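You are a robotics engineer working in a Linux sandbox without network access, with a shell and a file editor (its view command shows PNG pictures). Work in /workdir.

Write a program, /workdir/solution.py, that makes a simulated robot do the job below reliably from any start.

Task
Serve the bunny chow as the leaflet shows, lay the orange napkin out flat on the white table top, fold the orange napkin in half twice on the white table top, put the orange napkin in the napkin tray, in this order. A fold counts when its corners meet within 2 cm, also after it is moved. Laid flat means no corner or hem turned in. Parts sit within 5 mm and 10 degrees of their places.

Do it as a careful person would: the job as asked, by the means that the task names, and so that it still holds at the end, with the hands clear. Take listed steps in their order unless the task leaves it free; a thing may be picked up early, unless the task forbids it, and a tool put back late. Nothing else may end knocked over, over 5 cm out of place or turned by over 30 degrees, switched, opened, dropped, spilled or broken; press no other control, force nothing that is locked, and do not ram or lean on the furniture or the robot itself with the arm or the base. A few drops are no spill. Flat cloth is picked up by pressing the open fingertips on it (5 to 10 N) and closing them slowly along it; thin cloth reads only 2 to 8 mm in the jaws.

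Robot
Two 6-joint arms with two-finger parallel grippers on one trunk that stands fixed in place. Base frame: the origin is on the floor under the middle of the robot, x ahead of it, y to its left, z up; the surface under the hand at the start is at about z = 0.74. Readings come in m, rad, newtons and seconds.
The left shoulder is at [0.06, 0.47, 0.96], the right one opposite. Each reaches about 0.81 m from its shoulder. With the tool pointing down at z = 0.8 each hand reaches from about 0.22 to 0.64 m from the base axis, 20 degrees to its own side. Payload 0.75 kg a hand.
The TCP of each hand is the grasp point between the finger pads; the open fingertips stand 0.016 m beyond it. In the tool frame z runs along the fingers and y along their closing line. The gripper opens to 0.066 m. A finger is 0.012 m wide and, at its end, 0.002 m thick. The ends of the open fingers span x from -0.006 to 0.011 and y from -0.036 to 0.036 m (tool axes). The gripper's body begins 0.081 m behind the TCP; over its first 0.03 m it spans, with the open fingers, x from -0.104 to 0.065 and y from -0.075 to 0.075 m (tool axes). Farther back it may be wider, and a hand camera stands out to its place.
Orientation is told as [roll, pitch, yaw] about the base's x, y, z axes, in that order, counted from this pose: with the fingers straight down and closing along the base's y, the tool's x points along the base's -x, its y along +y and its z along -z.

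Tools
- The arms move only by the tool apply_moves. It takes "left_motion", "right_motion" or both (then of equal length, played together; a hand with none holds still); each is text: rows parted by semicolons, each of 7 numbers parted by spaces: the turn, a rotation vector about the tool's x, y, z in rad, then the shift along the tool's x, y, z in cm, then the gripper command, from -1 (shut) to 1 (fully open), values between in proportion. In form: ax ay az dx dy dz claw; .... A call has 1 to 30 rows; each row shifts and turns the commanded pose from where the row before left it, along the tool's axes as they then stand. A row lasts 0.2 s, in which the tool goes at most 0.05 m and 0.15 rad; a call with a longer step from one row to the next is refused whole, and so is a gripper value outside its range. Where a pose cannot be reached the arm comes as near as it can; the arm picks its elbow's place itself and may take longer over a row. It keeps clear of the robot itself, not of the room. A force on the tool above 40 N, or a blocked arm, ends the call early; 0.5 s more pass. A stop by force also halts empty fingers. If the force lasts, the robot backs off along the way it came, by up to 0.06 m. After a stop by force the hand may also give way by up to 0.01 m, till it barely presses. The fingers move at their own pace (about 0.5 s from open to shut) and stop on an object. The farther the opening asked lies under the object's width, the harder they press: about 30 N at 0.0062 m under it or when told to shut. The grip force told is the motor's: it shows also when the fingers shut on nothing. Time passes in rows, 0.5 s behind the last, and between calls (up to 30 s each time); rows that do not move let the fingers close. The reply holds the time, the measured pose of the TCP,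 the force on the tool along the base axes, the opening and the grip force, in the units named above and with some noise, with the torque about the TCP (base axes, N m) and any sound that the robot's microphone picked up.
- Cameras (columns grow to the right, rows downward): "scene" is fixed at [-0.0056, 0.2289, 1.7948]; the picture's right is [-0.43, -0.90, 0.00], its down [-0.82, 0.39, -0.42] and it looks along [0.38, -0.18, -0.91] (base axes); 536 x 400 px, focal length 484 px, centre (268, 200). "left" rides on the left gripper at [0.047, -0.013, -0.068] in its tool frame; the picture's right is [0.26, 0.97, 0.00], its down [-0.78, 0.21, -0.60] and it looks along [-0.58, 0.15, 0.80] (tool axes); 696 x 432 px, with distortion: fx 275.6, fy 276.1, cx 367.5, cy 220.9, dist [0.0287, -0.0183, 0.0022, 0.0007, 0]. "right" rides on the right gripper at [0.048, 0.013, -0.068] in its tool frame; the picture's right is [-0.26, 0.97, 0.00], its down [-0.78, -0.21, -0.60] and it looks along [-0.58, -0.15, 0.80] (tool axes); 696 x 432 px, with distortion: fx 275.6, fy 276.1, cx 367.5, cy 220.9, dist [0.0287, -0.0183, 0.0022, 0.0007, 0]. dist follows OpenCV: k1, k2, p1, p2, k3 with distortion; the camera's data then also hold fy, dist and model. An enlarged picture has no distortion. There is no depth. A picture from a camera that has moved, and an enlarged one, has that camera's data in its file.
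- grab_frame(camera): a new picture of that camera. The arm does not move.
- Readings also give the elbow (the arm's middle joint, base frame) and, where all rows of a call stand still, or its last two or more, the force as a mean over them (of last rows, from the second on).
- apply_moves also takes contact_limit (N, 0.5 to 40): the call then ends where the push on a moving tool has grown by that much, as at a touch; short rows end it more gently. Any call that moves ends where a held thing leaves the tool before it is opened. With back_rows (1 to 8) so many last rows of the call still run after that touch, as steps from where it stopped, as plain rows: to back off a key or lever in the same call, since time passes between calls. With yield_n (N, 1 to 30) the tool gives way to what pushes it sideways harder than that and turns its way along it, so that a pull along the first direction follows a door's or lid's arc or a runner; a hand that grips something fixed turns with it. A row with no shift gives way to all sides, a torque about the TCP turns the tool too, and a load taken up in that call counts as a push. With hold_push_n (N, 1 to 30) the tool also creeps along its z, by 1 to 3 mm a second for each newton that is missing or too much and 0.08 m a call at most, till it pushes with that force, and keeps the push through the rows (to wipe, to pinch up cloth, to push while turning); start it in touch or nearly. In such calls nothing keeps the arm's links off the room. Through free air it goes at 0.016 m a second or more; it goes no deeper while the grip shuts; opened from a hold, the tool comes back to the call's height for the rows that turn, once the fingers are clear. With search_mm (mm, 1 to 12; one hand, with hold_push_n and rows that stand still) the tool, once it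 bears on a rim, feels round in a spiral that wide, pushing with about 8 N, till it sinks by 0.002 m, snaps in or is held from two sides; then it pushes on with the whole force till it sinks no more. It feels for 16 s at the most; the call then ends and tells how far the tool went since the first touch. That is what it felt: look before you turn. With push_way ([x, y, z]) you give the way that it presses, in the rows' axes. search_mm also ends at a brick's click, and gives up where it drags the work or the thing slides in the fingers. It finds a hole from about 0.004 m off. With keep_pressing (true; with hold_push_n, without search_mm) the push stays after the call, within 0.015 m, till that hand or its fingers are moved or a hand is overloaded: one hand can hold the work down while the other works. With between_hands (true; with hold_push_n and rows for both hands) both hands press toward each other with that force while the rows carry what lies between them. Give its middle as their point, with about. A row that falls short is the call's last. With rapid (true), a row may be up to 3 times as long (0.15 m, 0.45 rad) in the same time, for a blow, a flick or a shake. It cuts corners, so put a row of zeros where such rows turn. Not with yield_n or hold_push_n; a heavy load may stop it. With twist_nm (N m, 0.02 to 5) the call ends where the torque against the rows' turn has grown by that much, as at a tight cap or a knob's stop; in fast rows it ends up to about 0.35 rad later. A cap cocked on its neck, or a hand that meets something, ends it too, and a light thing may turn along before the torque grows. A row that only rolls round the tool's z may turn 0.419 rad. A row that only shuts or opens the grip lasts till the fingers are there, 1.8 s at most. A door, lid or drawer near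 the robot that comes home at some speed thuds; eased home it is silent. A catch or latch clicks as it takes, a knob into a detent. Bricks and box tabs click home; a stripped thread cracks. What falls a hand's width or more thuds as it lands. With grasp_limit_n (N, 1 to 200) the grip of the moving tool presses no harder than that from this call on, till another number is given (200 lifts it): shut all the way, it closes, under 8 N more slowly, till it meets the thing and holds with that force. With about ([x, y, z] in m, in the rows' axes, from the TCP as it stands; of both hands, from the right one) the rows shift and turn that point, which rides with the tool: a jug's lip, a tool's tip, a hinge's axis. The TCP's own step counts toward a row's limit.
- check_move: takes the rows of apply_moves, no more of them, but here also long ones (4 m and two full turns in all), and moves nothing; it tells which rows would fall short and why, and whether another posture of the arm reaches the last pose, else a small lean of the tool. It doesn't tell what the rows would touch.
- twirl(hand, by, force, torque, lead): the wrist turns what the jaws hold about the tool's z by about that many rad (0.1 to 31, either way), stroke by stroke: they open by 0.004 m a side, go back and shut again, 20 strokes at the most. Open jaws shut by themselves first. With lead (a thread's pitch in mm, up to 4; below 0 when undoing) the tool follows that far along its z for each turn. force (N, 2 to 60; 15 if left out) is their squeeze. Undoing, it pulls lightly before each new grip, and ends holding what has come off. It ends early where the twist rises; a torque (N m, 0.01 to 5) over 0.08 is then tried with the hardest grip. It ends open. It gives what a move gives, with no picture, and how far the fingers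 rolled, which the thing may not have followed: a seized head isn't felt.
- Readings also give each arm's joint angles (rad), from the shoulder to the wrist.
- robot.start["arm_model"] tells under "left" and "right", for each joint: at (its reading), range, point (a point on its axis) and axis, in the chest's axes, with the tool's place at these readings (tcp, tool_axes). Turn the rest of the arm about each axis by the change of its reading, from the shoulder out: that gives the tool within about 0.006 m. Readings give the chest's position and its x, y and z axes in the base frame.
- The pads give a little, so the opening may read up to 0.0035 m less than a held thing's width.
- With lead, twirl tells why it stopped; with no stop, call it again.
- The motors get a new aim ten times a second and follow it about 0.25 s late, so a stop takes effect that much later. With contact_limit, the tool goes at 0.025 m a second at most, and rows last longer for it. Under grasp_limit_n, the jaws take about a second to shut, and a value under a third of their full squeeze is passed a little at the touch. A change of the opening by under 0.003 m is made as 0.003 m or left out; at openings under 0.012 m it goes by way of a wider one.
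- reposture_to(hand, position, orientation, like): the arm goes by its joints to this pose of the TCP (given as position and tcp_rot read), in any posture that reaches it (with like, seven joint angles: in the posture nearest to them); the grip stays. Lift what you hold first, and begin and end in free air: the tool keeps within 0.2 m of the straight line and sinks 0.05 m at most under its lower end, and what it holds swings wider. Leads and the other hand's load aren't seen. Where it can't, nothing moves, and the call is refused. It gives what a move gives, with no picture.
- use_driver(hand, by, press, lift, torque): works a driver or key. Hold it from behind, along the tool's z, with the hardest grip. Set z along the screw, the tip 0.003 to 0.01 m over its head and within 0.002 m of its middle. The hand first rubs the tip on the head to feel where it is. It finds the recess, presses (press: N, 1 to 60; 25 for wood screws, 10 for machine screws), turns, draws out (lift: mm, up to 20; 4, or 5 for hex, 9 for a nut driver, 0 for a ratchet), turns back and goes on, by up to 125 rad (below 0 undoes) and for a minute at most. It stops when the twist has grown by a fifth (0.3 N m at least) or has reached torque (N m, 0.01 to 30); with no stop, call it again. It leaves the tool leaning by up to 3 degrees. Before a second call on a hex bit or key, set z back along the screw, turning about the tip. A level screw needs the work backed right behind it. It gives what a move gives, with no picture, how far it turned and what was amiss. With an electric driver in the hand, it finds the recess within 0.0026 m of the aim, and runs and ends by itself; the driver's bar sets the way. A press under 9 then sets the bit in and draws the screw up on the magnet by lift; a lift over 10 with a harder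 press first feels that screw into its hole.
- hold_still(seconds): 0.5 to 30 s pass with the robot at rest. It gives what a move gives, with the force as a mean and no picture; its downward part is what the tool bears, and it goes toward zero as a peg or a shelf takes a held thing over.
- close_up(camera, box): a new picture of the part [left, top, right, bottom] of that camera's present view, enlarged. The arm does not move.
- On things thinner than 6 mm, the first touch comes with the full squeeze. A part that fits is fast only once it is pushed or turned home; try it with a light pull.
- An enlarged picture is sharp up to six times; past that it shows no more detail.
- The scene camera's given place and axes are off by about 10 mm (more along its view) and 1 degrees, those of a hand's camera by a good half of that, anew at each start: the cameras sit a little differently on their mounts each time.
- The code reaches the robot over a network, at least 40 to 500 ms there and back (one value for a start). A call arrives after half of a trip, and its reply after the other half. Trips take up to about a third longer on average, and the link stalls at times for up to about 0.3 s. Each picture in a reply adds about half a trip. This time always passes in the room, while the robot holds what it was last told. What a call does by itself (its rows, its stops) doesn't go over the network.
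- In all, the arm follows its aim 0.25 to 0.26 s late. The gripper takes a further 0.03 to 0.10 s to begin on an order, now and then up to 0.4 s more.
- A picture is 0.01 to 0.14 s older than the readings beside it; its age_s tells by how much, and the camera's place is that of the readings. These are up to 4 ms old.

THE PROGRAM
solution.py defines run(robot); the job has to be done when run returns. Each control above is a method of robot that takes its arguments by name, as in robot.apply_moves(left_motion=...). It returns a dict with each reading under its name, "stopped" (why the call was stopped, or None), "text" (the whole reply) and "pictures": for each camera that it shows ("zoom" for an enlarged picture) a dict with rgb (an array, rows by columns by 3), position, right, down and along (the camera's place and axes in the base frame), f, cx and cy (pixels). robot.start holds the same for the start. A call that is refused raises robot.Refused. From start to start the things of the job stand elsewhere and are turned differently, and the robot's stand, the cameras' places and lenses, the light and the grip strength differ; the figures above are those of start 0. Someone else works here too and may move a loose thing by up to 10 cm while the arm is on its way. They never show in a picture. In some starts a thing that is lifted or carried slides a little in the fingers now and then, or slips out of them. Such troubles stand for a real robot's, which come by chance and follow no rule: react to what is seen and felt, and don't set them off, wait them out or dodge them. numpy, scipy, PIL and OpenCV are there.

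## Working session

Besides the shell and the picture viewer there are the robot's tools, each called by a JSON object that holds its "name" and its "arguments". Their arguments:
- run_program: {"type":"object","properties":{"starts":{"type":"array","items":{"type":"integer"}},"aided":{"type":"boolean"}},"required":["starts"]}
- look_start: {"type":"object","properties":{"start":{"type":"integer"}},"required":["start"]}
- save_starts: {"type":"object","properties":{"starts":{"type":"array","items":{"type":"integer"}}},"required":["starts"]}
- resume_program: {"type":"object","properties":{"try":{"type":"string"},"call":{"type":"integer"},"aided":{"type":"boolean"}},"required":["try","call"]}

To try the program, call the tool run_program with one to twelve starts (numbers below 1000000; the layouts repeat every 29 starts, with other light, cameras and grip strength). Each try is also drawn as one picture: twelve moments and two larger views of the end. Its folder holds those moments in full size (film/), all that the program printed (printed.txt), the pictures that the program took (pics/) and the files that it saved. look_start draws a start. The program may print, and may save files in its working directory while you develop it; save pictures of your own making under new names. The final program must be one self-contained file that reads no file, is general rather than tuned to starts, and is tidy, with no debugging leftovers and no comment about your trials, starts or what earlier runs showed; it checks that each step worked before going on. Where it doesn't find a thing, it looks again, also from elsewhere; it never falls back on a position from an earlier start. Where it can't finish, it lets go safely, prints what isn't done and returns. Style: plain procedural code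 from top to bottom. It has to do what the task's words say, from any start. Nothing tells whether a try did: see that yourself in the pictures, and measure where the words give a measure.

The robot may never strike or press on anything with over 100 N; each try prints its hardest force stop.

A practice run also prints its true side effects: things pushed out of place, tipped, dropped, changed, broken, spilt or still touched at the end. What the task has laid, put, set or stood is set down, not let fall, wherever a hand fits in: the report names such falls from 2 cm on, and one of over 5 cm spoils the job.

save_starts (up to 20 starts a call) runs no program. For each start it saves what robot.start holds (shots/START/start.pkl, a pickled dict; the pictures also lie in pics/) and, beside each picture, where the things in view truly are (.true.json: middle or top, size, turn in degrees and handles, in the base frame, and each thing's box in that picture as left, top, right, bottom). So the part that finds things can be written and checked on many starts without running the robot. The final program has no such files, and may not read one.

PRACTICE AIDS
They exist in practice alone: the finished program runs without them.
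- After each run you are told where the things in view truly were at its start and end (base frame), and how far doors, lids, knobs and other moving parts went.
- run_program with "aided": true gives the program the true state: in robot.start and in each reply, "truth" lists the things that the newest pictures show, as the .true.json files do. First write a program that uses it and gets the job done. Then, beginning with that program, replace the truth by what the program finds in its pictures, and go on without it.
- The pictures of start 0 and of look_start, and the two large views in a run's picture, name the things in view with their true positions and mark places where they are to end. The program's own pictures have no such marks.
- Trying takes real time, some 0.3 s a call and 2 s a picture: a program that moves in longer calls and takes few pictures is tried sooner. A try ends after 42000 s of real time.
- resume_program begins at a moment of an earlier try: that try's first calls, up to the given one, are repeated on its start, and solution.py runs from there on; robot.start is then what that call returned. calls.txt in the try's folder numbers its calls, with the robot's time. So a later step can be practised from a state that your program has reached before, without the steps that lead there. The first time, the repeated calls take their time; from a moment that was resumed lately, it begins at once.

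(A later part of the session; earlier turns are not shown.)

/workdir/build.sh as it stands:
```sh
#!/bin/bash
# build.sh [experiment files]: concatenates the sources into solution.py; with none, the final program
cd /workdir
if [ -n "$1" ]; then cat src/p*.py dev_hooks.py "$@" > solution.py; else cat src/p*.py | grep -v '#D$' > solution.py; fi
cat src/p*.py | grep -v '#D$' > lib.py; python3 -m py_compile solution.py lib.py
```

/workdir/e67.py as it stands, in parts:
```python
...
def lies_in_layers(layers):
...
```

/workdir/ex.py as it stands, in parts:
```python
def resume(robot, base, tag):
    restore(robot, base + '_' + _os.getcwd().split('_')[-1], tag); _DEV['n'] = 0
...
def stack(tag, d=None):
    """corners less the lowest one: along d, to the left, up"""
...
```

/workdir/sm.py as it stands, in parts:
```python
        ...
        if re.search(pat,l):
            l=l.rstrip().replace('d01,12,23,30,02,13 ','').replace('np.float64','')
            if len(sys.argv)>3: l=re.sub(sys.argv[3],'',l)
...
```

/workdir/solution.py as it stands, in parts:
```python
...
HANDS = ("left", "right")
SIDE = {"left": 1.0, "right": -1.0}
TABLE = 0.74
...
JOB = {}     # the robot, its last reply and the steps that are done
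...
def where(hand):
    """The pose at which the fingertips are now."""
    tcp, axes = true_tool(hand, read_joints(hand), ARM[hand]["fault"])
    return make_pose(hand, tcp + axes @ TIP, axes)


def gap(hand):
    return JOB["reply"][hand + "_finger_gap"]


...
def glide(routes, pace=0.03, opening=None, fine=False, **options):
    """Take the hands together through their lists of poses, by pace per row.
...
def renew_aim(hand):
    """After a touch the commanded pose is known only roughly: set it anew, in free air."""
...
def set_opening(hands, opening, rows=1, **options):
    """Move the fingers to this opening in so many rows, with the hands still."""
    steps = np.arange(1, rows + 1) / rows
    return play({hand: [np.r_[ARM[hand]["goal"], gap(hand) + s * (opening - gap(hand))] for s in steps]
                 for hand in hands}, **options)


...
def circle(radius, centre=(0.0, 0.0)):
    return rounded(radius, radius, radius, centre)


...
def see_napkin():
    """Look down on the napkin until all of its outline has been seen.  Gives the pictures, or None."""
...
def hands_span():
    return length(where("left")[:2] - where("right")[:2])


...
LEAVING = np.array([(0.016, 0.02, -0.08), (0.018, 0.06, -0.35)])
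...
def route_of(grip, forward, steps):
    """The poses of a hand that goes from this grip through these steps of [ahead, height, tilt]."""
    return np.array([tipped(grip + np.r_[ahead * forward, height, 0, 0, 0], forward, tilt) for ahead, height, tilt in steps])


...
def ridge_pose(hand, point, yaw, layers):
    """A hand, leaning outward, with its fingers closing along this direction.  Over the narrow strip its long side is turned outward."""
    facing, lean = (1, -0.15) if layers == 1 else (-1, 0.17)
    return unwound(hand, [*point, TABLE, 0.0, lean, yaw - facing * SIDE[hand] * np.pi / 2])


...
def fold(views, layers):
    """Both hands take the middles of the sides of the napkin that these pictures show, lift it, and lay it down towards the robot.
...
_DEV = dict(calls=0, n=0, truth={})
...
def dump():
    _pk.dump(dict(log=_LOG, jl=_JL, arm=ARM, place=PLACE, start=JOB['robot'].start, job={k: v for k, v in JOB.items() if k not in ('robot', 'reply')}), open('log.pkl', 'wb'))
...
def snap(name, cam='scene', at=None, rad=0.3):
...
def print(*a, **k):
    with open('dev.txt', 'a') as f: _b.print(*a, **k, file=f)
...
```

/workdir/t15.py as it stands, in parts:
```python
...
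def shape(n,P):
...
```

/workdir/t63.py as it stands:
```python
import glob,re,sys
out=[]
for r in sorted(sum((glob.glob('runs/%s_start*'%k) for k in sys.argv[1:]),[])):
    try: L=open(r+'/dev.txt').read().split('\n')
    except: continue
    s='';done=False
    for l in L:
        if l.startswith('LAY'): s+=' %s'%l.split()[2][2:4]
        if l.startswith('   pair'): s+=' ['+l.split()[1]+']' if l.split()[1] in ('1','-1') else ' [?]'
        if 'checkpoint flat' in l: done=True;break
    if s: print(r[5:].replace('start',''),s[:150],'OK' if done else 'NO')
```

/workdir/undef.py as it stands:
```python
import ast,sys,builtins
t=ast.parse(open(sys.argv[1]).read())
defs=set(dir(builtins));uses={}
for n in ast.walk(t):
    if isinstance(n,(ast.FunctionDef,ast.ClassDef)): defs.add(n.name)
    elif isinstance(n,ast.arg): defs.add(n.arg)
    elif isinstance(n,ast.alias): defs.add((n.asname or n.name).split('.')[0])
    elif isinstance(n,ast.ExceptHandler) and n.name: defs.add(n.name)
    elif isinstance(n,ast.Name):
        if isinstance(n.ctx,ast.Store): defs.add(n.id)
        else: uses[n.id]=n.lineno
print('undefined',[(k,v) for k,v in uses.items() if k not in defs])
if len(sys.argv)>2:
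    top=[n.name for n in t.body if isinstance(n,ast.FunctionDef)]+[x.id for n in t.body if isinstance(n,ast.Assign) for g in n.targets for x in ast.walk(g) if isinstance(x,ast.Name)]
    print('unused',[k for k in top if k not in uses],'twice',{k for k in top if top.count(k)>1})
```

```bash
cd /workdir; for s in 59 64 66 67 69 70 71 72 73 74 75 76; do echo "== $s"; grep -E "^(FOLD 2|LIFTED|PATH|   hang|   low|   off|   CHECK|F2|TRAY|Not|END|   lag|   pinched|Stopped)" runs/179_start$s/dev.txt | awk '/^FOLD 2/{k=1} k||/CHECK|Not|END/' | sed -E 's/[0-9]>[0-9]: //g; s/np.float64//; s/00000[0-9]*//g' | cut -c1-150 | grep -v "^FOLD"; done
```

```text
== 59
   CHECK 2 ok true 4
   lag -1 {'left': 0.044, 'right': (0.04799999999999999)}
   pinched U 37 L 36 shift -1/-1 y -2,-2 top 22
LIFTED 2 seen [[119, 120], [121, 120]] true [116 118 115 122] [-17 -25 -21 -26] h [44, 44] [0.0043, 0.0025] True
PATH P2 [203, 201]
   hang -24,9,-5 -28,8,-8 -37,16,9 | z 20 top 164 max 41
   low [8, 8] [0.0044, 0.0026] -19,-4,0 -24,-2,0 -21,-5,4 | z 1 top 23 max 24
PATH P0 [600, 600]
   hang -28,7,-9 -31,7,-10 -38,13,4 | z 24 top 164 max 40
   low [3, 3] [0.0044, 0.0025] -16,-1,0 -20,-1,0 -9,-2,7 | z 1 top 18 max 20
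PATH P1 [600, 600]
   hang -6,8,-4 -9,9,-6 -27,7,6 | z 20 top 164 max 28
   low [3, 5] [0.0045, 0.0027] -10,3,0 -8,5,2 0,1,5 | z 1 top 20 max 11
   off -10,2,1 -9,5,2 -2,2,3 | z 1 top 12 max 10
   CHECK 4 ok true 10
F2 max 10 rel 7,-2,-1 8,1,-2 -2,2,-3 c3 [470. -78.   4.] open 0.26 top 12
   hang 2,9,0 5,8,2 2,0,3 | z 1 top 56 max 10
   low [22] [0.0018] 2,7,1 4,6,2 2,1,4 | z 6 top 26 max 7
   off 2,7,1 4,7,2 2,1,4 | z 6 top 16 max 8
TRAY max 8 rel 6,-2,-2 6,0,-3 -1,2,-4 c3 [303. 324.  10.] open 0.27 top 16
END ['loaf', 'plug', 'chutney', 'carrot', 'raita', 'spoon', 'napkin laid flat', 'first fold', 'second fold', 'napkin in the tray', 'board back in its 
== 64
   CHECK 2 ok true 5
   lag -1 {'left': 0.044, 'right': (0.048)}
   pinched U 34 L 35 shift 3/3 y -6,-0 top 20
LIFTED 2 seen [[119, 118], [126, 117]] true [121 108 122 112] [-21 -23 -22 -21] h [44, 44] [0.0024, 0.0024] True
PATH P1 [601, 600]
   hang 0,7,-4 -27,7,-5 -29,10,9 | z 22 top 167 max 32
   low [8, 8] [0.0024, 0.0024] -26,-16,0 -27,-13,1 -25,-14,2 | z 1 top 25 max 30
PATH P0 [403, 401]
   hang -9,10,-6 -18,6,-4 -19,8,6 | z 23 top 166 max 21
   low [2, 6] [0.0024, 0.0024] -19,-7,0 -22,-10,2 -22,-14,4 | z 1 top 20 max 26
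PATH P2 [201, 203]
   hang -3,11,-5 -9,7,-4 -34,10,11 | z 6 top 151 max 37
   low [11, 10] [0.0024, 0.0024] -16,-5,0 -20,-6,2 -18,-7,3 | z 1 top 25 max 21
   off -19,-5,0 -22,-6,2 -17,-6,3 | z 1 top 28 max 23
   CHECK 4 ok true 23
F2 max 23 rel 5,0,-1 2,-1,-3 -17,-8,-3 c3 [456. -86.   4.] open 0.27 top 28
   hang -6,19,0 -7,19,3 -6,11,3 | z 1 top 62 max 21
   low [23] [0.0021] -4,16,0 -5,14,2 -5,7,3 | z 6 top 31 max 17
   off -4,16,0 -5,14,2 -4,7,3 | z 6 top 19 max 17
TRAY max 17 rel 7,2,-1 9,2,-3 -7,-4,-3 c3 [413. 446.   9.] open 0.26 top 19
END ['loaf', 'plug', 'chutney', 'carrot', 'raita', 'spoon', 'napkin laid flat', 'first fold', 'second fold', 'napkin in the tray', 'board back in its 
== 66
   CHECK 2 ok true 5
   lag 0 {'left': 0.044, 'right': (0.047)}
   pinched U 31 L 31 shift -0/1 y 2,-0 top 24
LIFTED 2 seen [[119, 121], [122, 121]] true [120 113 119 117] [-16 -16 -19 -13] h [42, 47] [0.0025, 0.0017] True
PATH P1 [600, 601]
   hang 19,-43,-20 8,-39,-20 -17,-7,2 | z 21 top 167 max 56
   low [7, 5] [0.0025, 0.0017] -31,-78,0 -62,-86,4 -17,-6,0 | z 1 top 42 max 106
PATH P0 [403, 600]
   hang 13,-57,-17 -24,-67,-17 -2,-1,3 | z 18 top 165 max 73
   low [4, 3] [0.0025, 0.002] -27,-90,-1 -37,-85,25 1,0,1 | z 3 top 43 max 96
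PATH P2 [201, 203]
   hang -28,-99,0 -49,-64,0 -32,3,3 | z 1 top 146 max 103
   low [7, 8] [0.0025, 0.0017] -36,-108,13 -40,-92,2 -1,-3,2 | z 2 top 42 max 115
   off -38,-107,12 -42,-92,0 -1,-2,2 | z 2 top 41 max 114
   CHECK 4 BAD true 114
F2 max 114 rel 66,74,-2 66,90,10 -2,-2,-2 c3 [469. -66.   4.] open 0.29 top 41
Not done: second fold, napkin in the tray
END ['loaf', 'plug', 'chutney', 'carrot', 'raita', 'spoon', 'napkin laid flat', 'first fold', 'board back in its place'] 817.7
== 67
Not done: spoon, napkin laid flat, first fold, second fold, napkin in the tray, board back in its place
END ['loaf', 'plug', 'chutney', 'carrot', 'raita'] 619.4
== 69
   CHECK 2 ok true 5
   lag -1 {'left': 0.044, 'right': (0.04799999999999999)}
   pinched U 33 L 32 shift -0/-0 y 0,-0 top 20
LIFTED 2 seen [[117, 118], [118, 121]] true [113 121 113 120] [-12 -13 -17 -10] h [44, 44] [0.0043, 0.003] True
PATH P2 [201, 203]
   hang -12,11,0 -22,3,4 -25,10,6 | z 14 top 162 max 27
   low [10, 8] [0.0043, 0.003] -5,6,0 -5,2,1 -6,4,4 | z 1 top 21 max 8
PATH P0 [204, 600]
   hang -6,10,-1 -18,4,2 -20,9,3 | z 15 top 163 max 22
   low [4, 3] [0.0043, 0.003] -8,3,0 -6,0,5 -7,2,6 | z 1 top 16 max 9
PATH P1 [600, 600]
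   hang -3,10,-2 -11,6,1 -14,8,2 | z 11 top 162 max 16
   low [7, 7] [0.0043, 0.003] -6,3,0 -5,1,2 -5,3,6 | z 1 top 19 max 8
   off -6,4,0 -5,2,2 -6,3,5 | z 1 top 13 max 8
   CHECK 4 ok true 8
F2 max 8 rel -1,1,-3 0,-1,-5 -6,3,-5 c3 [471. -72.   6.] open 0.27 top 13
   hang 4,6,0 2,5,4 4,5,5 | z 1 top 60 max 8
   low [25] [0.0022] 2,3,1 1,2,3 2,2,5 | z 6 top 29 max 6
   off 2,3,1 1,2,3 2,2,5 | z 6 top 15 max 6
TRAY max 6 rel 0,1,-2 1,0,-4 -2,2,-5 c3 [281. 268.  11.] open 0.26 top 15
END ['loaf', 'plug', 'chutney', 'carrot', 'raita', 'spoon', 'napkin laid flat', 'first fold', 'second fold', 'napkin in the tray', 'board back in its 
== 70
   CHECK 2 ok true 13
   lag 1 {'left': 0.044, 'right': (0.048)}
   pinched U 36 L 14 shift 3/13 y -3,13 top 21
LIFTED 2 seen [[121, 120], [126, 135]] true [123 103 124 137] [-15 -10 -14   1] h [43, 46] [0.0022, 0.0017] False
   lag 4 {'left': 0.044, 'right': 0.049499999999999995}
   pinched U 34 L 25 shift 5/6 y -9,1 top 21
LIFTED 2 seen [[117, 118], [121, 120]] true [118 100 120 114] [-20 -19 -20 -25] h [43, 45] [0.0022, 0.0022] False
   lag 1 {'left': 0.044, 'right': (0.048)}
   pinched U 50 L 22 shift 11/-3 y -14,4 top 23
LIFTED 2 seen [[128, 117], [117, 120]] true [102 100 116 113] [-32 -13 -19 -21] h [44, 43] [0.002, 0.0034] True
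PATH P1 [601, 403]
   hang 5,-15,-22 -15,-19,-20 -19,-20,-1 | z 43 top 171 max 32
   low [6, 13] [0.0017, 0.0034] -37,-28,-5 -41,-24,-4 -29,-29,6 | z 6 top 27 max 47
PATH P0 [600, 400]
   hang 7,-19,-23 -14,-24,-22 -17,-24,-5 | z 45 top 172 max 35
   low [4, 9] [0.0017, 0.0036] -38,-29,-5 -42,-26,-4 -30,-32,15 | z 6 top 24 max 50
PATH P2 [206, 201]
   hang -1,-22,-23 -15,-25,-21 -21,-25,-4 | z 28 top 157 max 36
   low [9, 16] [0.0017, 0.0031] -38,-25,-4 -42,-28,-1 -31,-34,16 | z 5 top 30 max 51
   off -37,-25,-5 -42,-27,-2 -30,-34,16 | z 6 top 31 max 50
   CHECK 4 ok true 50
F2 max 50 rel 13,-5,-18 7,-8,-21 -26,-37,-16 c3 [454. -88.  22.] open 0.27 top 31
Not done: second fold, napkin in the tray
END ['loaf', 'plug', 'chutney', 'carrot', 'raita', 'spoon', 'napkin laid flat', 'first fold', 'board back in its place'] 1342.7
== 71
   CHECK 2 ok true 6
   lag -2 {'left': 0.044, 'right': (0.04899999999999997)}
   pinched U 59 L 59 shift -8/-10 y -4,-16 top 22
LIFTED 2 seen [[134, 120], [126, 112]] true [113 103 122 106] [-28 -43 -25 -44] h [42, 45] [0.0019, 0.0022] True
PATH P2 [201, 203]
   hang 4,-16,-26 -18,12,5 -19,10,13 | z 27 top 170 max 52
   low [9, 10] [0.003, 0.0022] -34,-17,0 -3,7,0 -1,5,2 | z 1 top 27 max 39
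PATH P0 [203, 401]
   hang 0,-16,-28 -7,8,3 -8,12,11 | z 31 top 171 max 49
   low [4, 6] [0.0037, 0.0022] -32,-15,-1 -1,2,2 4,2,5 | z 2 top 23 max 40
PATH P1 [600, 600]
   hang 7,-15,-27 -6,4,4 -7,9,12 | z 29 top 170 max 48
   low [5, 9] [0.0037, 0.0022] -29,-13,-1 -2,0,1 2,0,5 | z 2 top 26 max 35
   off -29,-14,-1 -4,-1,1 -1,0,5 | z 2 top 27 max 33
   CHECK 4 ok true 33
F2 max 33 rel 3,2,-4 24,20,-6 -1,0,-5 c3 [ 434. -104.    7.] open 0.26 top 27
   hang -17,27,-1 -1,4,1 1,-2,4 | z 2 top 59 max 34
   low [21] [0.0019] -18,27,0 -2,5,2 2,-3,5 | z 6 top 28 max 36
   off -18,27,0 -2,5,2 2,-3,5 | z 6 top 26 max 36
TRAY max 36 rel 8,4,-3 28,23,-5 3,2,-5 c3 [243. 238.  11.] open 0.27 top 26
TRAY max 38 rel 10,5,-3 29,24,-5 4,3,-5 c3 [246. 249.  11.] open 0.27 top 25
END ['loaf', 'plug', 'chutney', 'carrot', 'raita', 'spoon', 'napkin laid flat', 'first fold', 'second fold', 'napkin in the tray', 'board back in its 
== 72
   CHECK 2 ok true 6
   lag -3 {'left': 0.044, 'right': 0.049499999999999995}
   pinched U 40 L 37 shift -2/-1 y -1,-3 top 20
LIFTED 2 seen [[124, 129], [126, 118]] true [124 101 121 113] [-18 -25 -19 -21] h [44, 45] [0.0042, 0.0098] False
   lag -4 {'left': 0.044, 'right': 0.049499999999999995}
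   pinched U 26 L 24 shift -3/-2 y 4,-3 top 22
LIFTED 2 seen [[121, 127], [125, 118]] true [123 102 120 114] [-13 -23 -14 -18] h [43, 44] [0.0024, 0.0092] False
   lag -3 {'left': 0.044, 'right': 0.049499999999999995}
   pinched U 37 L 25 shift -7/-1 y 2,-4 top 22
LIFTED 2 seen [[120, 129], [123, 118]] true [122  94 119 112] [-16 -27 -19 -22] h [44, 44] [0.0042, 0.0032] False
PATH P1 [600, 600]
   hang -17,4,-2 -24,6,-1 -21,16,17 | z 18 top 169 max 31
   low [8, 9] [0.0044, 0.0036] -10,-2,0 -11,1,2 4,6,2 | z 2 top 23 max 16
PATH P0 [600, 403]
   hang -5,8,-3 -11,10,-1 -5,21,16 | z 19 top 171 max 27
   low [4, 7] [0.0044, 0.004] -9,-1,0 -10,3,3 7,9,2 | z 2 top 20 max 19
PATH P2 [203, 201]
   hang -11,7,1 -13,11,2 -13,13,21 | z 1 top 148 max 28
   low [11, 10] [0.0042, 0.0036] -9,-2,0 -9,4,3 7,9,2 | z 2 top 23 max 20
   off -9,-2,0 -10,4,3 5,8,3 | z 2 top 14 max 17
   CHECK 4 ok true 17
F2 max 17 rel 15,4,0 14,10,-3 5,8,-3 c3 [455. -82.   5.] open 0.27 top 14
   hang 3,9,0 7,6,4 6,-7,4 | z 1 top 57 max 17
   low [20] [0.002] 2,3,1 6,1,3 5,-10,4 | z 6 top 24 max 14
   off 3,3,1 7,1,3 6,-10,4 | z 6 top 16 max 14
TRAY max 14 rel 10,4,-1 11,8,-3 7,10,-4 c3 [410. 447.  10.] open 0.27 top 16
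END ['loaf', 'plug', 'chutney', 'carrot', 'raita', 'spoon', 'napkin laid flat', 'first fold', 'second fold', 'napkin in the tray', 'board back in its 
== 73
   CHECK 2 ok true 4
   lag -1 {'left': 0.044, 'right': (0.047999999999999966)}
   pinched U 35 L 32 shift 2/2 y -2,-0 top 20
LIFTED 2 seen [[122, 120], [123, 120]] true [127 107 125 112] [-23 -24 -27 -25] h [44, 44] [0.0017, 0.0026] False
   lag -2 {'left': 0.044, 'right': (0.04899999999999997)}
   pinched U 32 L 33 shift 1/0 y -5,-7 top 21
LIFTED 2 seen [[119, 116], [120, 119]] true [125 109 122 112] [-30 -27 -33 -27] h [46, 46] [0.0024, 0.0026] False
   lag 0 {'left': 0.044, 'right': (0.047)}
   pinched U 34 L 32 shift -2/-3 y -2,-3 top 20
LIFTED 2 seen [[118, 114], [120, 121]] true [125 110 122 113] [-24 -20 -27 -21] h [45, 45] [0.0025, 0.0028] True
PATH P2 [203, 201]
   hang -11,4,-2 -13,-3,-8 -16,0,0 | z 19 top 168 max 16
   low [9, 12] [0.0025, 0.0029] -7,-3,-2 -15,-6,-2 -13,-7,2 | z 5 top 28 max 16
PATH P0 [600, 403]
   hang -5,2,-3 -6,-4,-9 -31,0,3 | z 25 top 168 max 31
   low [2, 4] [0.0026, 0.0028] -8,-1,0 -13,-2,0 -12,-6,5 | z 3 top 20 max 14
PATH P1 [600, 403]
   hang -4,2,-5 -6,-2,-8 -8,-3,-2 | z 30 top 171 max 10
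   low [6, 11] [0.0025, 0.0029] -10,-2,-1 -15,-5,-1 -13,-7,5 | z 4 top 26 max 16
   off -10,-3,-1 -16,-6,-1 -12,-8,5 | z 4 top 13 max 17
   CHECK 4 ok true 17
F2 max 17 rel 4,-1,-6 -1,-5,-6 -10,-10,-5 c3 [463. -85.   9.] open 0.26 top 13
   hang 1,9,-1 -2,15,0 -5,11,5 | z 4 top 63 max 15
   low [22] [0.0018] 0,6,0 -2,11,1 -4,8,6 | z 9 top 28 max 11
   off 0,6,0 -2,11,1 -4,8,6 | z 9 top 16 max 11
TRAY max 11 rel 3,-1,-5 1,-5,-6 -5,-8,-6 c3 [262. 463.  15.] open 0.27 top 16
END ['loaf', 'plug', 'chutney', 'carrot', 'raita', 'spoon', 'napkin laid flat', 'napkin laid flat', 'first fold', 'second fold', 'napkin in the tray',
== 74
   CHECK 2 ok true 7
   lag 3 {'left': 0.044, 'right': 0.049499999999999995}
   pinched U 52 L 40 shift 8/3 y -19,1 top 19
LIFTED 2 seen [[119, 122], [116, 120]] true [101 112 115 110] [-40 -19 -32 -14] h [42, 46] [0.0034, 0.0036] True
PATH P1 [600, 600]
   hang 4,-25,-38 -12,-32,-36 -11,-28,-29 | z 54 top 164 max 49
   low [10, 9] [0.0034, 0.0036] -48,-27,-4 -47,-30,-3 -45,-27,-3 | z 5 top 22 max 56
PATH P0 [600, 405]
   hang 2,-24,-40 -7,-30,-38 -4,-28,-29 | z 54 top 163 max 49
   low [7, 5] [0.0035, 0.0036] -47,-28,-5 -47,-32,-1 -47,-31,0 | z 6 top 18 max 57
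PATH P2 [201, 201]
   hang 20,-24,-34 4,-28,-34 4,-26,-26 | z 35 top 147 max 46
   low [11, 9] [0.0034, 0.0036] -49,-31,-4 -47,-32,-3 -44,-29,-3 | z 5 top 22 max 58
   off -48,-30,-4 -47,-31,-3 -44,-29,-3 | z 5 top 22 max 57
   CHECK 4 ok true 57
F2 max 57 rel 3,2,0 4,1,-1 -41,-34,3 c3 [457. -78.   2.] open 0.29 top 22
Not done: second fold, napkin in the tray
END ['loaf', 'plug', 'chutney', 'carrot', 'raita', 'spoon', 'napkin laid flat', 'first fold', 'board back in its place'] 1333.6
== 75
   CHECK 2 ok true 5
   lag -2 {'left': 0.044, 'right': (0.04899999999999997)}
   pinched U 36 L 35 shift -0/-1 y -2,-5 top 17
LIFTED 2 seen [[122, 120], [125, 119]] true [118 121 116 124] [ -9 -11 -14  -9] h [44, 43] [0.0022, 0.0026] True
PATH P2 [400, 201]
   hang -11,6,-3 -24,4,-1 -31,16,14 | z 18 top 163 max 38
   low [9, 9] [0.0024, 0.0027] -11,-3,-2 -7,0,4 -6,1,6 | z 8 top 22 max 12
PATH P0 [403, 600]
   hang -3,6,-6 -14,2,-3 -43,10,10 | z 19 top 162 max 45
   low [3, 4] [0.0024, 0.0026] -12,-4,-3 -12,-4,2 -9,-3,5 | z 4 top 17 max 13
PATH P1 [601, 600]
   hang -8,5,-5 -21,6,1 -27,10,7 | z 6 top 163 max 29
   low [5, 4] [0.0024, 0.0026] -9,-3,-1 -5,-1,3 -3,-1,5 | z 5 top 18 max 10
   off -10,-3,-1 -6,-2,3 -4,-1,5 | z 5 top 14 max 10
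   CHECK 4 ok true 10
F2 max 10 rel 2,1,-2 6,2,-6 -4,-1,-5 c3 [476. -67.  10.] open 0.26 top 14
   hang 0,9,-1 1,5,3 1,1,4 | z 5 top 60 max 9
   low [24] [0.0018] 0,6,1 1,4,3 1,1,5 | z 10 top 26 max 6
   off 0,6,1 1,4,3 1,1,5 | z 10 top 18 max 6
TRAY max 6 rel 3,1,-2 5,2,-4 -1,1,-5 c3 [342. 414.  15.] open 0.27 top 18
END ['loaf', 'plug', 'chutney', 'carrot', 'raita', 'spoon', 'napkin laid flat', 'first fold', 'second fold', 'napkin in the tray', 'board back in its 
== 76
   CHECK 2 ok true 5
   lag 0 {'left': 0.044, 'right': (0.047)}
   pinched U 32 L 33 shift 1/0 y -4,-2 top 19
LIFTED 2 seen [[120, 121], [121, 121]] true [114 120 115 121] [-20 -22 -22 -20] h [45, 42] [0.0026, 0.0023] True
PATH P1 [601, 601]
   hang -13,4,-7 -13,1,-9 -30,6,1 | z 29 top 168 max 30
   low [8, 9] [0.0026, 0.0023] -19,-5,-1 -21,-4,-1 -24,-6,4 | z 2 top 23 max 25
PATH P0 [600, 601]
   hang -16,3,-7 -17,-1,-8 -22,3,1 | z 28 top 167 max 22
   low [4, 6] [0.0026, 0.0023] -16,-2,-1 -19,-7,-1 -21,-10,4 | z 2 top 20 max 24
PATH P2 [203, 403]
   hang -11,7,-1 -12,5,-1 -30,1,6 | z 9 top 153 max 31
   low [8, 11] [0.0026, 0.0026] -9,2,0 -10,-2,1 -11,-6,7 | z 1 top 25 max 15
   off -9,1,0 -10,-2,1 -11,-6,7 | z 1 top 14 max 15
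   CHECK 4 ok true 15
F2 max 15 rel -1,-4,-6 -2,-7,-7 -11,-7,-7 c3 [475. -72.   8.] open 0.25 top 14
   hang 2,9,0 -1,9,1 -4,8,7 | z 1 top 63 max 12
   low [25] [0.002] 3,5,0 -1,6,2 -1,3,8 | z 6 top 28 max 9
   off 2,5,0 -1,6,2 -2,3,8 | z 6 top 18 max 9
TRAY max 9 rel 3,-1,-6 2,-4,-8 -3,-2,-8 c3 [236. 381.  14.] open 0.26 top 18
END ['loaf', 'plug', 'chutney', 'carrot', 'raita', 'spoon', 'napkin laid flat', 'first fold', 'second fold', 'napkin in the tray', 'board back in its 
```

```bash
cd /workdir; python3 t63.py 179; cat runs/179_start67/dev.txt | cut -c1-150 | tail -70
```

```text
179_59  36 [1] 91 93 95 OK
179_64  27 [1] 36 [1] 77 74 [-1] 90 93 98 OK
179_66  25 [1] 86 95 OK
179_69  26 [1] 89 96 OK
179_70  28 [1] 89 91 91 90 90 90 [-1] 86 92 93 94 OK
179_71  33 [1] 90 92 95 OK
179_72  29 [1] 91 94 OK
179_73  30 [1] 87 93 94 OK
179_74  36 [1] 44 [1] 92 88 91 89 89 90 [-1] 89 92 94 95 OK
179_75  26 [1] 37 [1] 92 93 96 OK
179_76  26 [1] 89 94 OK
   TRUE loaf [-0.8  1.3] yaw 0 tilt 0 [0.749, 0.809]
   grip plug right [ 0.    0.    0.02  0.   -0.    1.57  0.04] 0.0 5.8 [ 1.6  0.2 -3.2]
   grip plug right [ 0.    0.    0.02 -0.12 -0.    1.57  0.04] 0.0344 5.6 [ 1.6  0.9 -0.2]
   held plug 64 0.83 [-0.5 -0.7  2.2] [ 0.3 -0.3 -0.7]
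   aim [ -1.2   0.7   2.1   4.6   3.  -17.1] (116, 0.96)
   EST-TRUE held [ 2.1 -3.  -0.6] base [ 2.6 -3.6] yaw 189
   end [ 0.8 -0.3  1.8] 0.2
   held plug 59 0.78 [ 0.2 -0.1 -0.1] [ 0.3  1.  -0.3]
   TRUE plug [-1.6  2.4] yaw -1 tilt 5 [0.8, 0.829]
   seen [-1.2  0.9] yaw -3.2 high -0.0 tilt 0.1 share 0.54 0.0
   TRUE plug [-2.6  2.6] yaw -1 tilt 0 [0.8, 0.824]
   grip chutney right [ 0.    0.    0.02  0.   -0.    3.67  0.04] 0.042 18.9 [-1.  -0.1 -1.7]
   held chutney 77 0.66 [ 0.2 -0.2  1.2] [0.1 0.  0. ]
   aim [-0.8 -0.9  1.2  1.1 -0.8 -5.9] (62, 0.53)
   EST-TRUE held [ 1.9 -4.1 -1.4] base [ 2.6 -4.7] yaw 129
   pressed [1.9 0.8 5.7] 10.3   end [-3.  -0.2  0.1] -2.4
   seen [1.5 1. ] yaw 0.0 high 0.9 tilt 1.0 share 0.81 0.0
   TRUE chutney [0.9 0.4] yaw 0 tilt 0 [0.749, 0.781]
   grip carrot right [ 0.    0.    0.02  0.   -0.    6.02  0.04] 0.0424 19.3 [-0.2  0.8  0.4]
   held carrot 96 0.78 [-0.2 -0.2  0.5] [-0.  -0.6  0. ]
   aim [-1.  -0.8  0.5 -0.8 10.2 -0.3] (96, 0.73)
   EST-TRUE held [ 0.2 -4.7 -0.5] base [ 1.  -5.2] yaw -96
   pressed [ 0.3 -0.7 -0.1] 4.4   end [-0.2  1.2 -0.7] 1.2
   seen [-1.1 -0.9] yaw -0.0 high 1.2 tilt 0.6 share 0.95 0.0
   TRUE carrot [-0.4 -1.3] yaw 0 tilt 0 [0.749, 0.781]
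   grip raita right [ 0.    0.    0.02  0.   -0.    1.57  0.04] 0.0424 19.4 [-0.8  0.5 -1.4]
   held raita 75 0.62 [ 0.8 -0.3  1. ] [ 0.1 -0.6  0. ]
   aim [ 2.2  0.5  1.   1.9 10.1  2. ] (76, 0.78)
   EST-TRUE held [ 1.9 -5.8 -0.4] base [ 2.1 -5.1] yaw 10
   pressed [-0.5 -0.4 -0.1] 3.7   end [-3.6 -0.9 -0.5] -0.9
   seen [ 1.3 -0.4] yaw 0.0 high 0.3 tilt 0.6 share 0.81 0.0
   TRUE raita [1.1 0.9] yaw 0 tilt 0 [0.749, 0.781]
   grip spoon right [-0.04  0.    0.    0.    0.1   0.    0.01] 0.0108 17.3 [-0.   1.2 -1.3]
   held spoon 40 0.91 [ 0.9 -0.1 -1.7] [-0.  -0.8  0.3]
   aim [-0.2 -0.8 -1.2 -0.6 14.5  2.1] None
   EST-TRUE held [-0.1 -4.1  1.3] base [ 2.9 -5.1] yaw -83
   held spoon 39 0.89 [ 0.4  0.2 -0.3] [ 0.   0.3 -0. ]
   aim [-0.2 -0.4 -0.5  0.2 -5.4  0.8] (112, 0.93)
   EST-TRUE held [ 0.2 -3.9  0.9] base [ 3.6 -5.1] yaw -83
   pressed [0.7 1.  2.3] 4.2   end [-2.2 -0.4  0.8] -1.5
   seen [ 1.4 -0.8] yaw 3.3 high 7.4 tilt 7.6 share 0.68 0.0
   TRUE spoon [ 0.7 -2. ] yaw 4 tilt 35 [0.743, 0.775]
   [301] stop: row 1 (right hand): the held thing left the tool; the comma []
   grip spoon right [-0.04  0.    0.    0.3  -0.1   3.14  0.01] 0.0 4.0 [4.7 1.5 3.9]
   [313] stop: row 1 (right hand): the held thing left the tool; the comma []
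   grip spoon right [-0.04  0.    0.    0.3  -0.1   3.14  0.01] 0.0 24.0 [4.5 2.5 2.7]
   grip spoon right [-0.04  0.    0.   -0.15  0.1   0.    0.01] 0.0096 19.1 [1.9 0.7 0.9]
   [329] stop: row 3 (right hand): the held thing left the tool; the comma []
   LOST spoon [ 0.2214 -0.3002  0.7779 -0.1704  0.0858 -1.4285]
   [341] stop: row 1 (right hand): the held thing left the tool; the comma []
   grip spoon right [-0.04  0.    0.   -0.3  -0.    0.    0.01] 0.0 26.1 [1.1 0.8 1. ]
   grip spoon right [-0.04  0.    0.   -0.3  -0.    0.    0.01] 0.0 1.2 [0.7 1.4 0.8]
   [366] stop: row 1 (right hand): the held thing left the tool; the comma []
   grip spoon right [-0.04  0.    0.   -0.3  -0.    0.    0.01] 0.0 1.5 [1.6 1.8 0.7]
   [379] stop: row 1 (right hand): the held thing left the tool; the comma []
   grip spoon right [-0.04  0.    0.   -0.3   0.1   0.    0.01] 0.0 25.3 [1.8 1.4 1.4]
   grip spoon right [-0.04  0.    0.   -0.3   0.1   0.    0.01] 0.0 16.3 [0.8 1.5 1.5]
   [404] stop: row 1 (right hand): the held thing left the tool; the comma []
   grip spoon right [-0.04  0.    0.   -0.3   0.1   0.    0.01] 0.0 18.6 [1.7 1.4 1.3]
   [417] stop: row 1 (right hand): the held thing left the tool; the comma []
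   grip spoon right [-0.04  0.    0.   -0.3   0.1   0.    0.01] 0.0 25.7 [2.2 1.5 1.3]
   [430] stop: row 1 (right hand): the held thing left the tool; the comma []
   grip spoon right [-0.04  0.    0.   -0.3   0.1   0.    0.01] 0.0 26.1 [1.7 1.2 1.4]
Not done: spoon, napkin laid flat, first fold, second fold, napkin in the tray, board back in its place
END ['loaf', 'plug', 'chutney', 'carrot', 'raita'] 619.4
   TRUE loaf [0.6 0.7] yaw 0 tilt 0 [0.749, 0.809]
   TRUE plug [-1.1  3. ] yaw 0 tilt 0 [0.8, 0.824]
   TRUE chutney [-0.2  1.1] yaw 0 tilt 0 [0.749, 0.781]
   TRUE carrot [-0.7  1. ] yaw 0 tilt 0 [0.749, 0.781]
   TRUE raita [0.9 0.5] yaw 0 tilt 0 [0.749, 0.781]
```

```bash
cd /workdir; python3 - <<'E'
import cv2,numpy as np,glob
rows=[]
for s in (64,59,76,69):
    fs=sorted(glob.glob('runs/179_start%d/x*_lowP*.png'%s))+sorted(glob.glob('runs/179_start%d/x*_hang.png'%s))[1:2]+sorted(glob.glob('runs/179_start%d/x*_L4.png'%s))
    ims=[]
    for f in fs:
        i=cv2.imread(f)
        if 'L4' in f: i=i[130:510,130:510]
        i=cv2.resize(i,(int(370*i.shape[1]/i.shape[0]),370),interpolation=cv2.INTER_AREA);cv2.putText(i,f[14:-4],(2,16),0,.6,(0,200,0),2);ims.append(i)
    rows.append(np.hstack(ims))
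W=max(r.shape[1] for r in rows)
cv2.imwrite('v/a.png',np.vstack([np.pad(r,((0,0),(0,W-r.shape[1]),(0,0))) for r in rows]))
E
```

```text
(no output)
```

View /workdir/v/a.png

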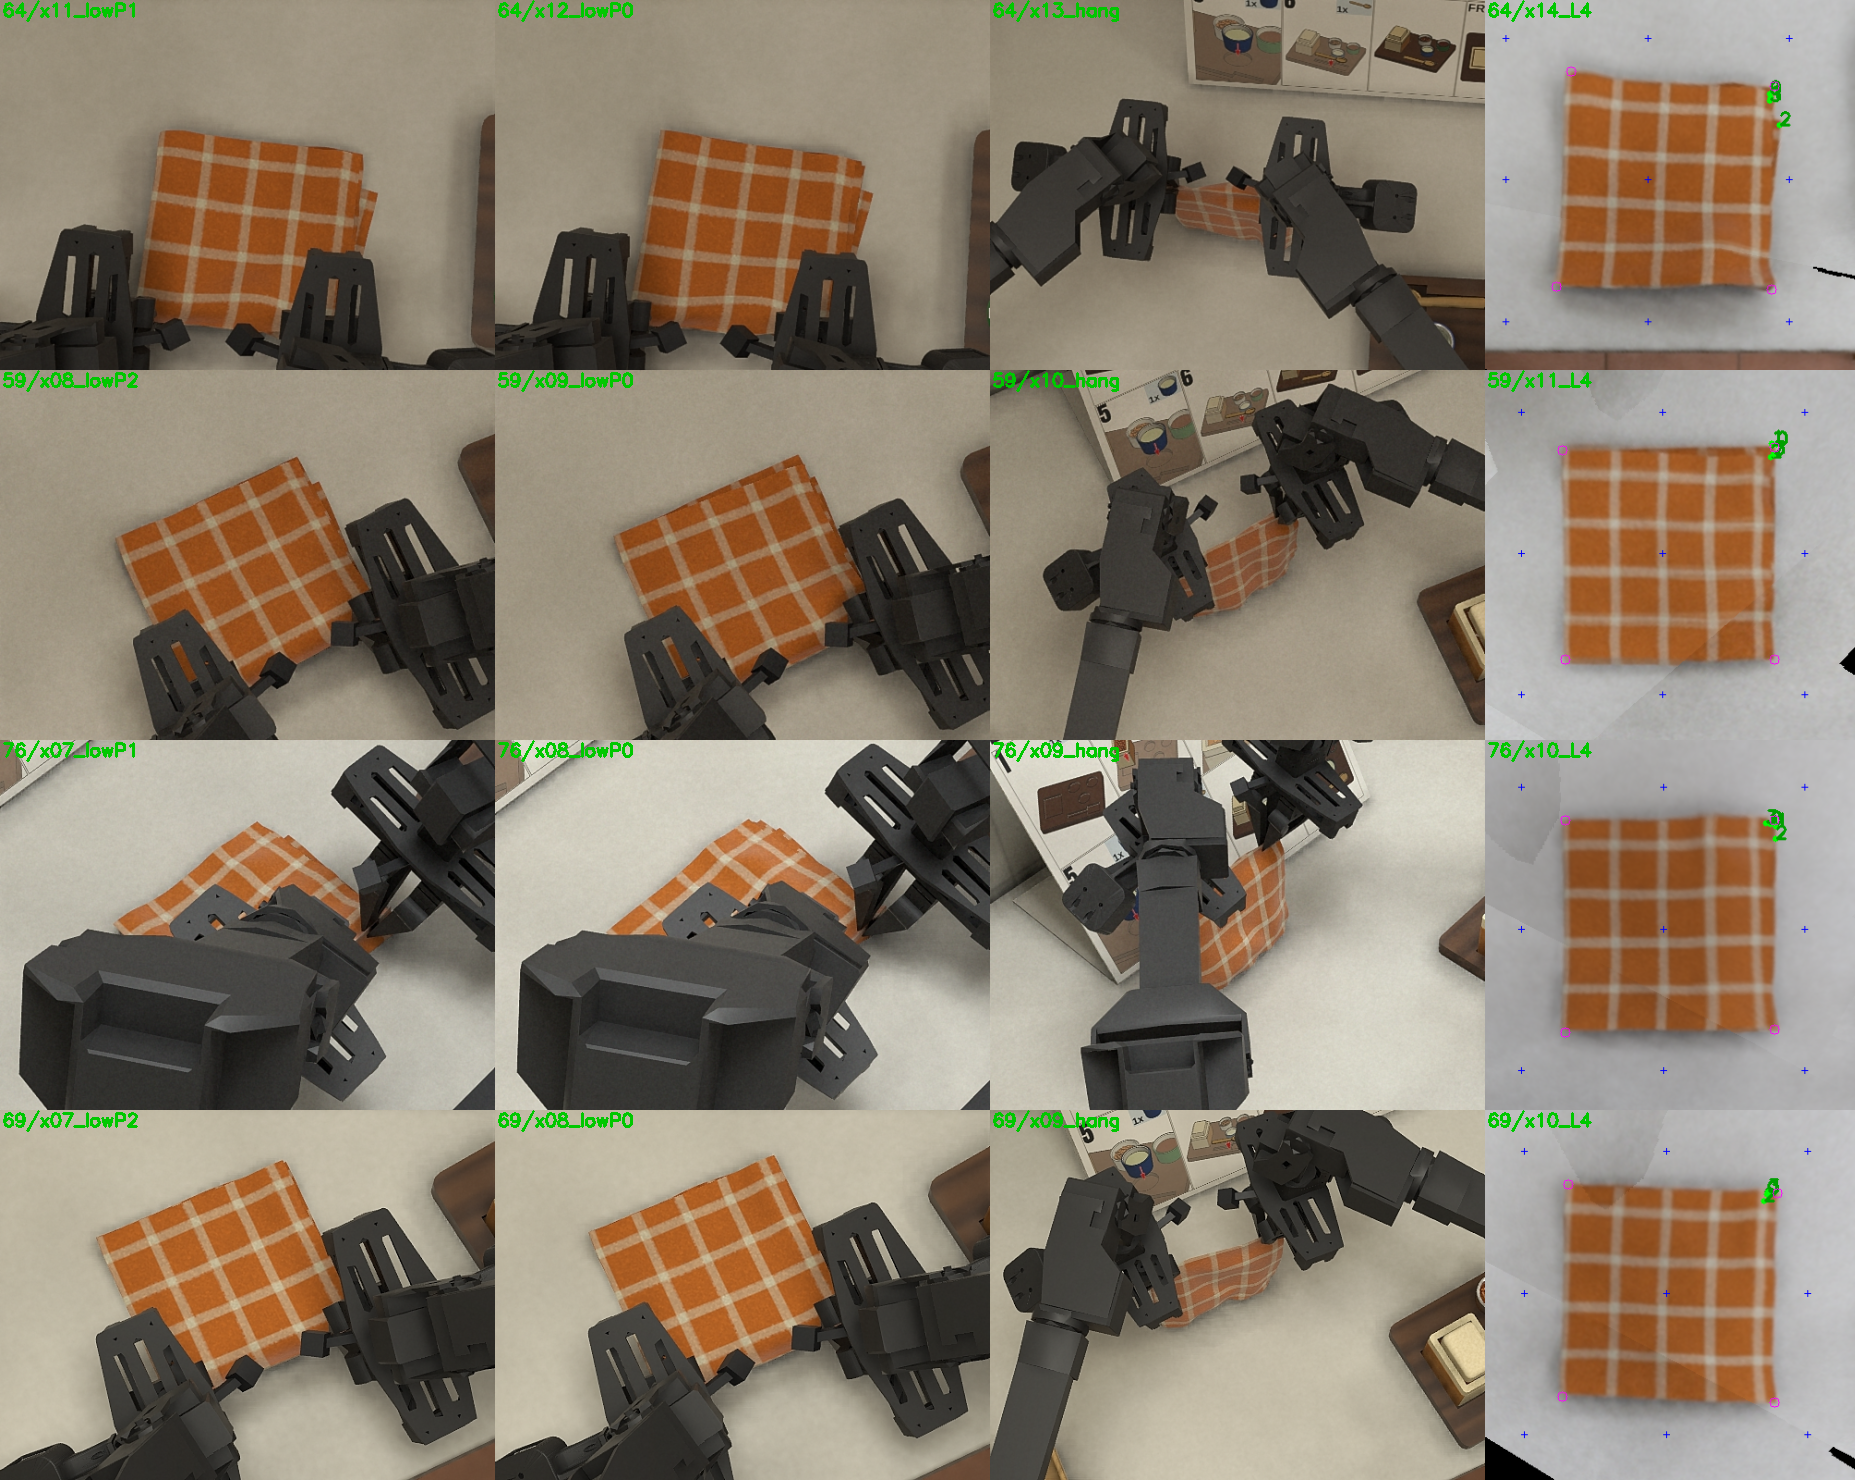

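```bash
cd /workdir; grep -H "checkpoint turned" runs/179_start*/dev.txt; cat > e69.py <<'E'
FINE=np.array([(0.0,0.162,0.08),(0.0,0.142,0.1),(0.03,0.127,0.12),(0.07,0.112,0.16),(0.1,0.095,0.2),(0.135,0.062,0.26),(.15,.046,.29),(0.165,0.032,0.31),(.177,.022,.33),(0.19,0.012,0.34)])
_ld=lay_down
def trial(name,hang,span,steps,forward,first,back=True):
    R={h:np.vstack([first[h],route_of(ridge_pose(h,hang+[0,SIDE[h]*span/2],0.,2),forward,steps)]) for h in HANDS}
    print('PATH',name)
    glide({h:r[:2] for h,r in R.items()},pace=.015);stack('   hang %.0f'%(hands_span()*1e3));snap('hang'+name,at=np.mean([where(h)[:3] for h in R],0)-[0,0,.06],rad=.14)
    for k in range(2,len(steps)+1):
        glide({h:r[k] for h,r in R.items()},pace=.012)
        stack('   at %s %s'%([round((where(h)[2]-TABLE)*1e3) for h in R],[gap(h) for h in R]))
    snap('low'+name,at=np.mean([where(h)[:3] for h in R],0)+[.07,0,0],rad=.13)
    if back: glide({h:r[[-4,3]] for h,r in R.items()},pace=.015)
    return R
def lay_down(routes,forward):
    if len(routes)==1 or len(_DEV['stack'][2])<3: return _ld(routes,forward)
    hang,span=_DEV['hang'];first={h:r[0] for h,r in routes.items()}
    for name,ds in (('a',0),('taut',.007),('slack',-.008)):
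        R=trial(name,hang,span+ds,FINE,forward,first);first={h:r[1] for h,r in R.items()}
    R=trial('high',hang,span+.002,FINE[:-2],forward,first,False)
    set_opening(HANDS,0.02,2);stack('   opened')
    glide({h:route_of(r[-1],forward,LEAVING) for h,r in R.items()},pace=.012);stack('   off')
    for h in HANDS: renew_aim(h)
    JOB["cloth"]=np.mean([r[-1,:2] for r in R.values()],0)-0.055*forward+circle(0.1)
def run(robot):
    resume(robot,'179','turned');_DEV['att']=9
    views=see_napkin();fold(views,2);lies_in_layers(4);dump()
E
./build.sh ex.py e67.py e69.py && python3 undef.py solution.py
```

```text
runs/179_start59/dev.txt:checkpoint turned call 388 time 709.1
runs/179_start64/dev.txt:checkpoint turned call 547 time 1036.2
runs/179_start66/dev.txt:checkpoint turned call 399 time 630.6
runs/179_start69/dev.txt:checkpoint turned call 391 time 675.9
runs/179_start70/dev.txt:checkpoint turned call 557 time 918.5
runs/179_start70/dev.txt:checkpoint turned2 call 629 time 1049.8
runs/179_start70/dev.txt:checkpoint turned3 call 702 time 1197.3
runs/179_start71/dev.txt:checkpoint turned call 402 time 618.6
runs/179_start72/dev.txt:checkpoint turned call 413 time 641.5
runs/179_start72/dev.txt:checkpoint turned2 call 450 time 706.1
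runs/179_start72/dev.txt:checkpoint turned3 call 484 time 758.2
runs/179_start73/dev.txt:checkpoint turned call 521 time 837.9
runs/179_start73/dev.txt:checkpoint turned2 call 581 time 944.0
runs/179_start73/dev.txt:checkpoint turned3 call 641 time 1049.6
runs/179_start74/dev.txt:checkpoint turned call 653 time 1104.8
runs/179_start75/dev.txt:checkpoint turned call 487 time 839.4
runs/179_start76/dev.txt:checkpoint turned call 425 time 643.8
undefined []
```

{"name": "resume_program", "arguments": {"try": "179_start76", "call": 425, "aided": true}}

```text
start 76: the program ran to its end; ended at 787 s after 94 calls; force stops 0; side effects: none; picture: runs/180_start76/film.png
truly, at the start (base frame, m): serving board middle [0.306, -0.125, 0.748], turned -90.0 degrees; curry-filled loaf middle [0.442, -0.175, 0.77], turned 12.0 degrees; bread plug middle [0.345, -0.348, 0.752], turned 112.0 degrees; sambal spoon middle [0.429, 0.043, 0.746], turned 166.0 degrees; carrot sambal dish middle [0.554, -0.131, 0.756], turned 107.0 degrees; chutney dish middle [0.519, -0.326, 0.756], turned -150.0 degrees; raita dish middle [0.436, -0.08, 0.756], turned -36.0 degrees; orange napkin middle [0.399, 0.205, 0.76], its own corners [[0.387, 0.225, 0.741], [0.353, 0.15, 0.753], [0.387, 0.083, 0.744], [0.484, 0.277, 0.741]], 28% lying open; white table top top [0.506, 0.09, 0.74], turned -90.0 degrees; tray top [0.313, 0.453, 0.745], turned -93.0 degrees; napkin tray middle [0.313, 0.453, 0.754], turned -93.0 degrees; leaflet middle [0.717, -0.097, 0.873], turned -91.0 degrees
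truly, at the end (base frame, m): serving board middle [0.314, -0.278, 0.748], turned -89.0 degrees; curry-filled loaf middle [0.314, -0.213, 0.779], turned -89.0 degrees; bread plug middle [0.316, -0.211, 0.812], turned -89.0 degrees; sambal spoon middle [0.26, -0.318, 0.755], turned -88.0 degrees; carrot sambal dish middle [0.364, -0.289, 0.765], turned 18.0 degrees; chutney dish middle [0.366, -0.353, 0.765], turned 117.0 degrees; raita dish middle [0.311, -0.322, 0.765], turned -21.0 degrees; orange napkin middle [0.415, -0.009, 0.745], its own corners [[0.49, -0.08, 0.741], [0.482, -0.081, 0.741], [0.468, -0.079, 0.741], [0.49, -0.071, 0.747]], 26% lying open; white table top top [0.506, 0.09, 0.74], turned -90.0 degrees; leaflet middle [0.717, -0.097, 0.873], turned -91.0 degrees; napkin tray middle [0.313, 0.453, 0.754], turned -93.0 degrees
```

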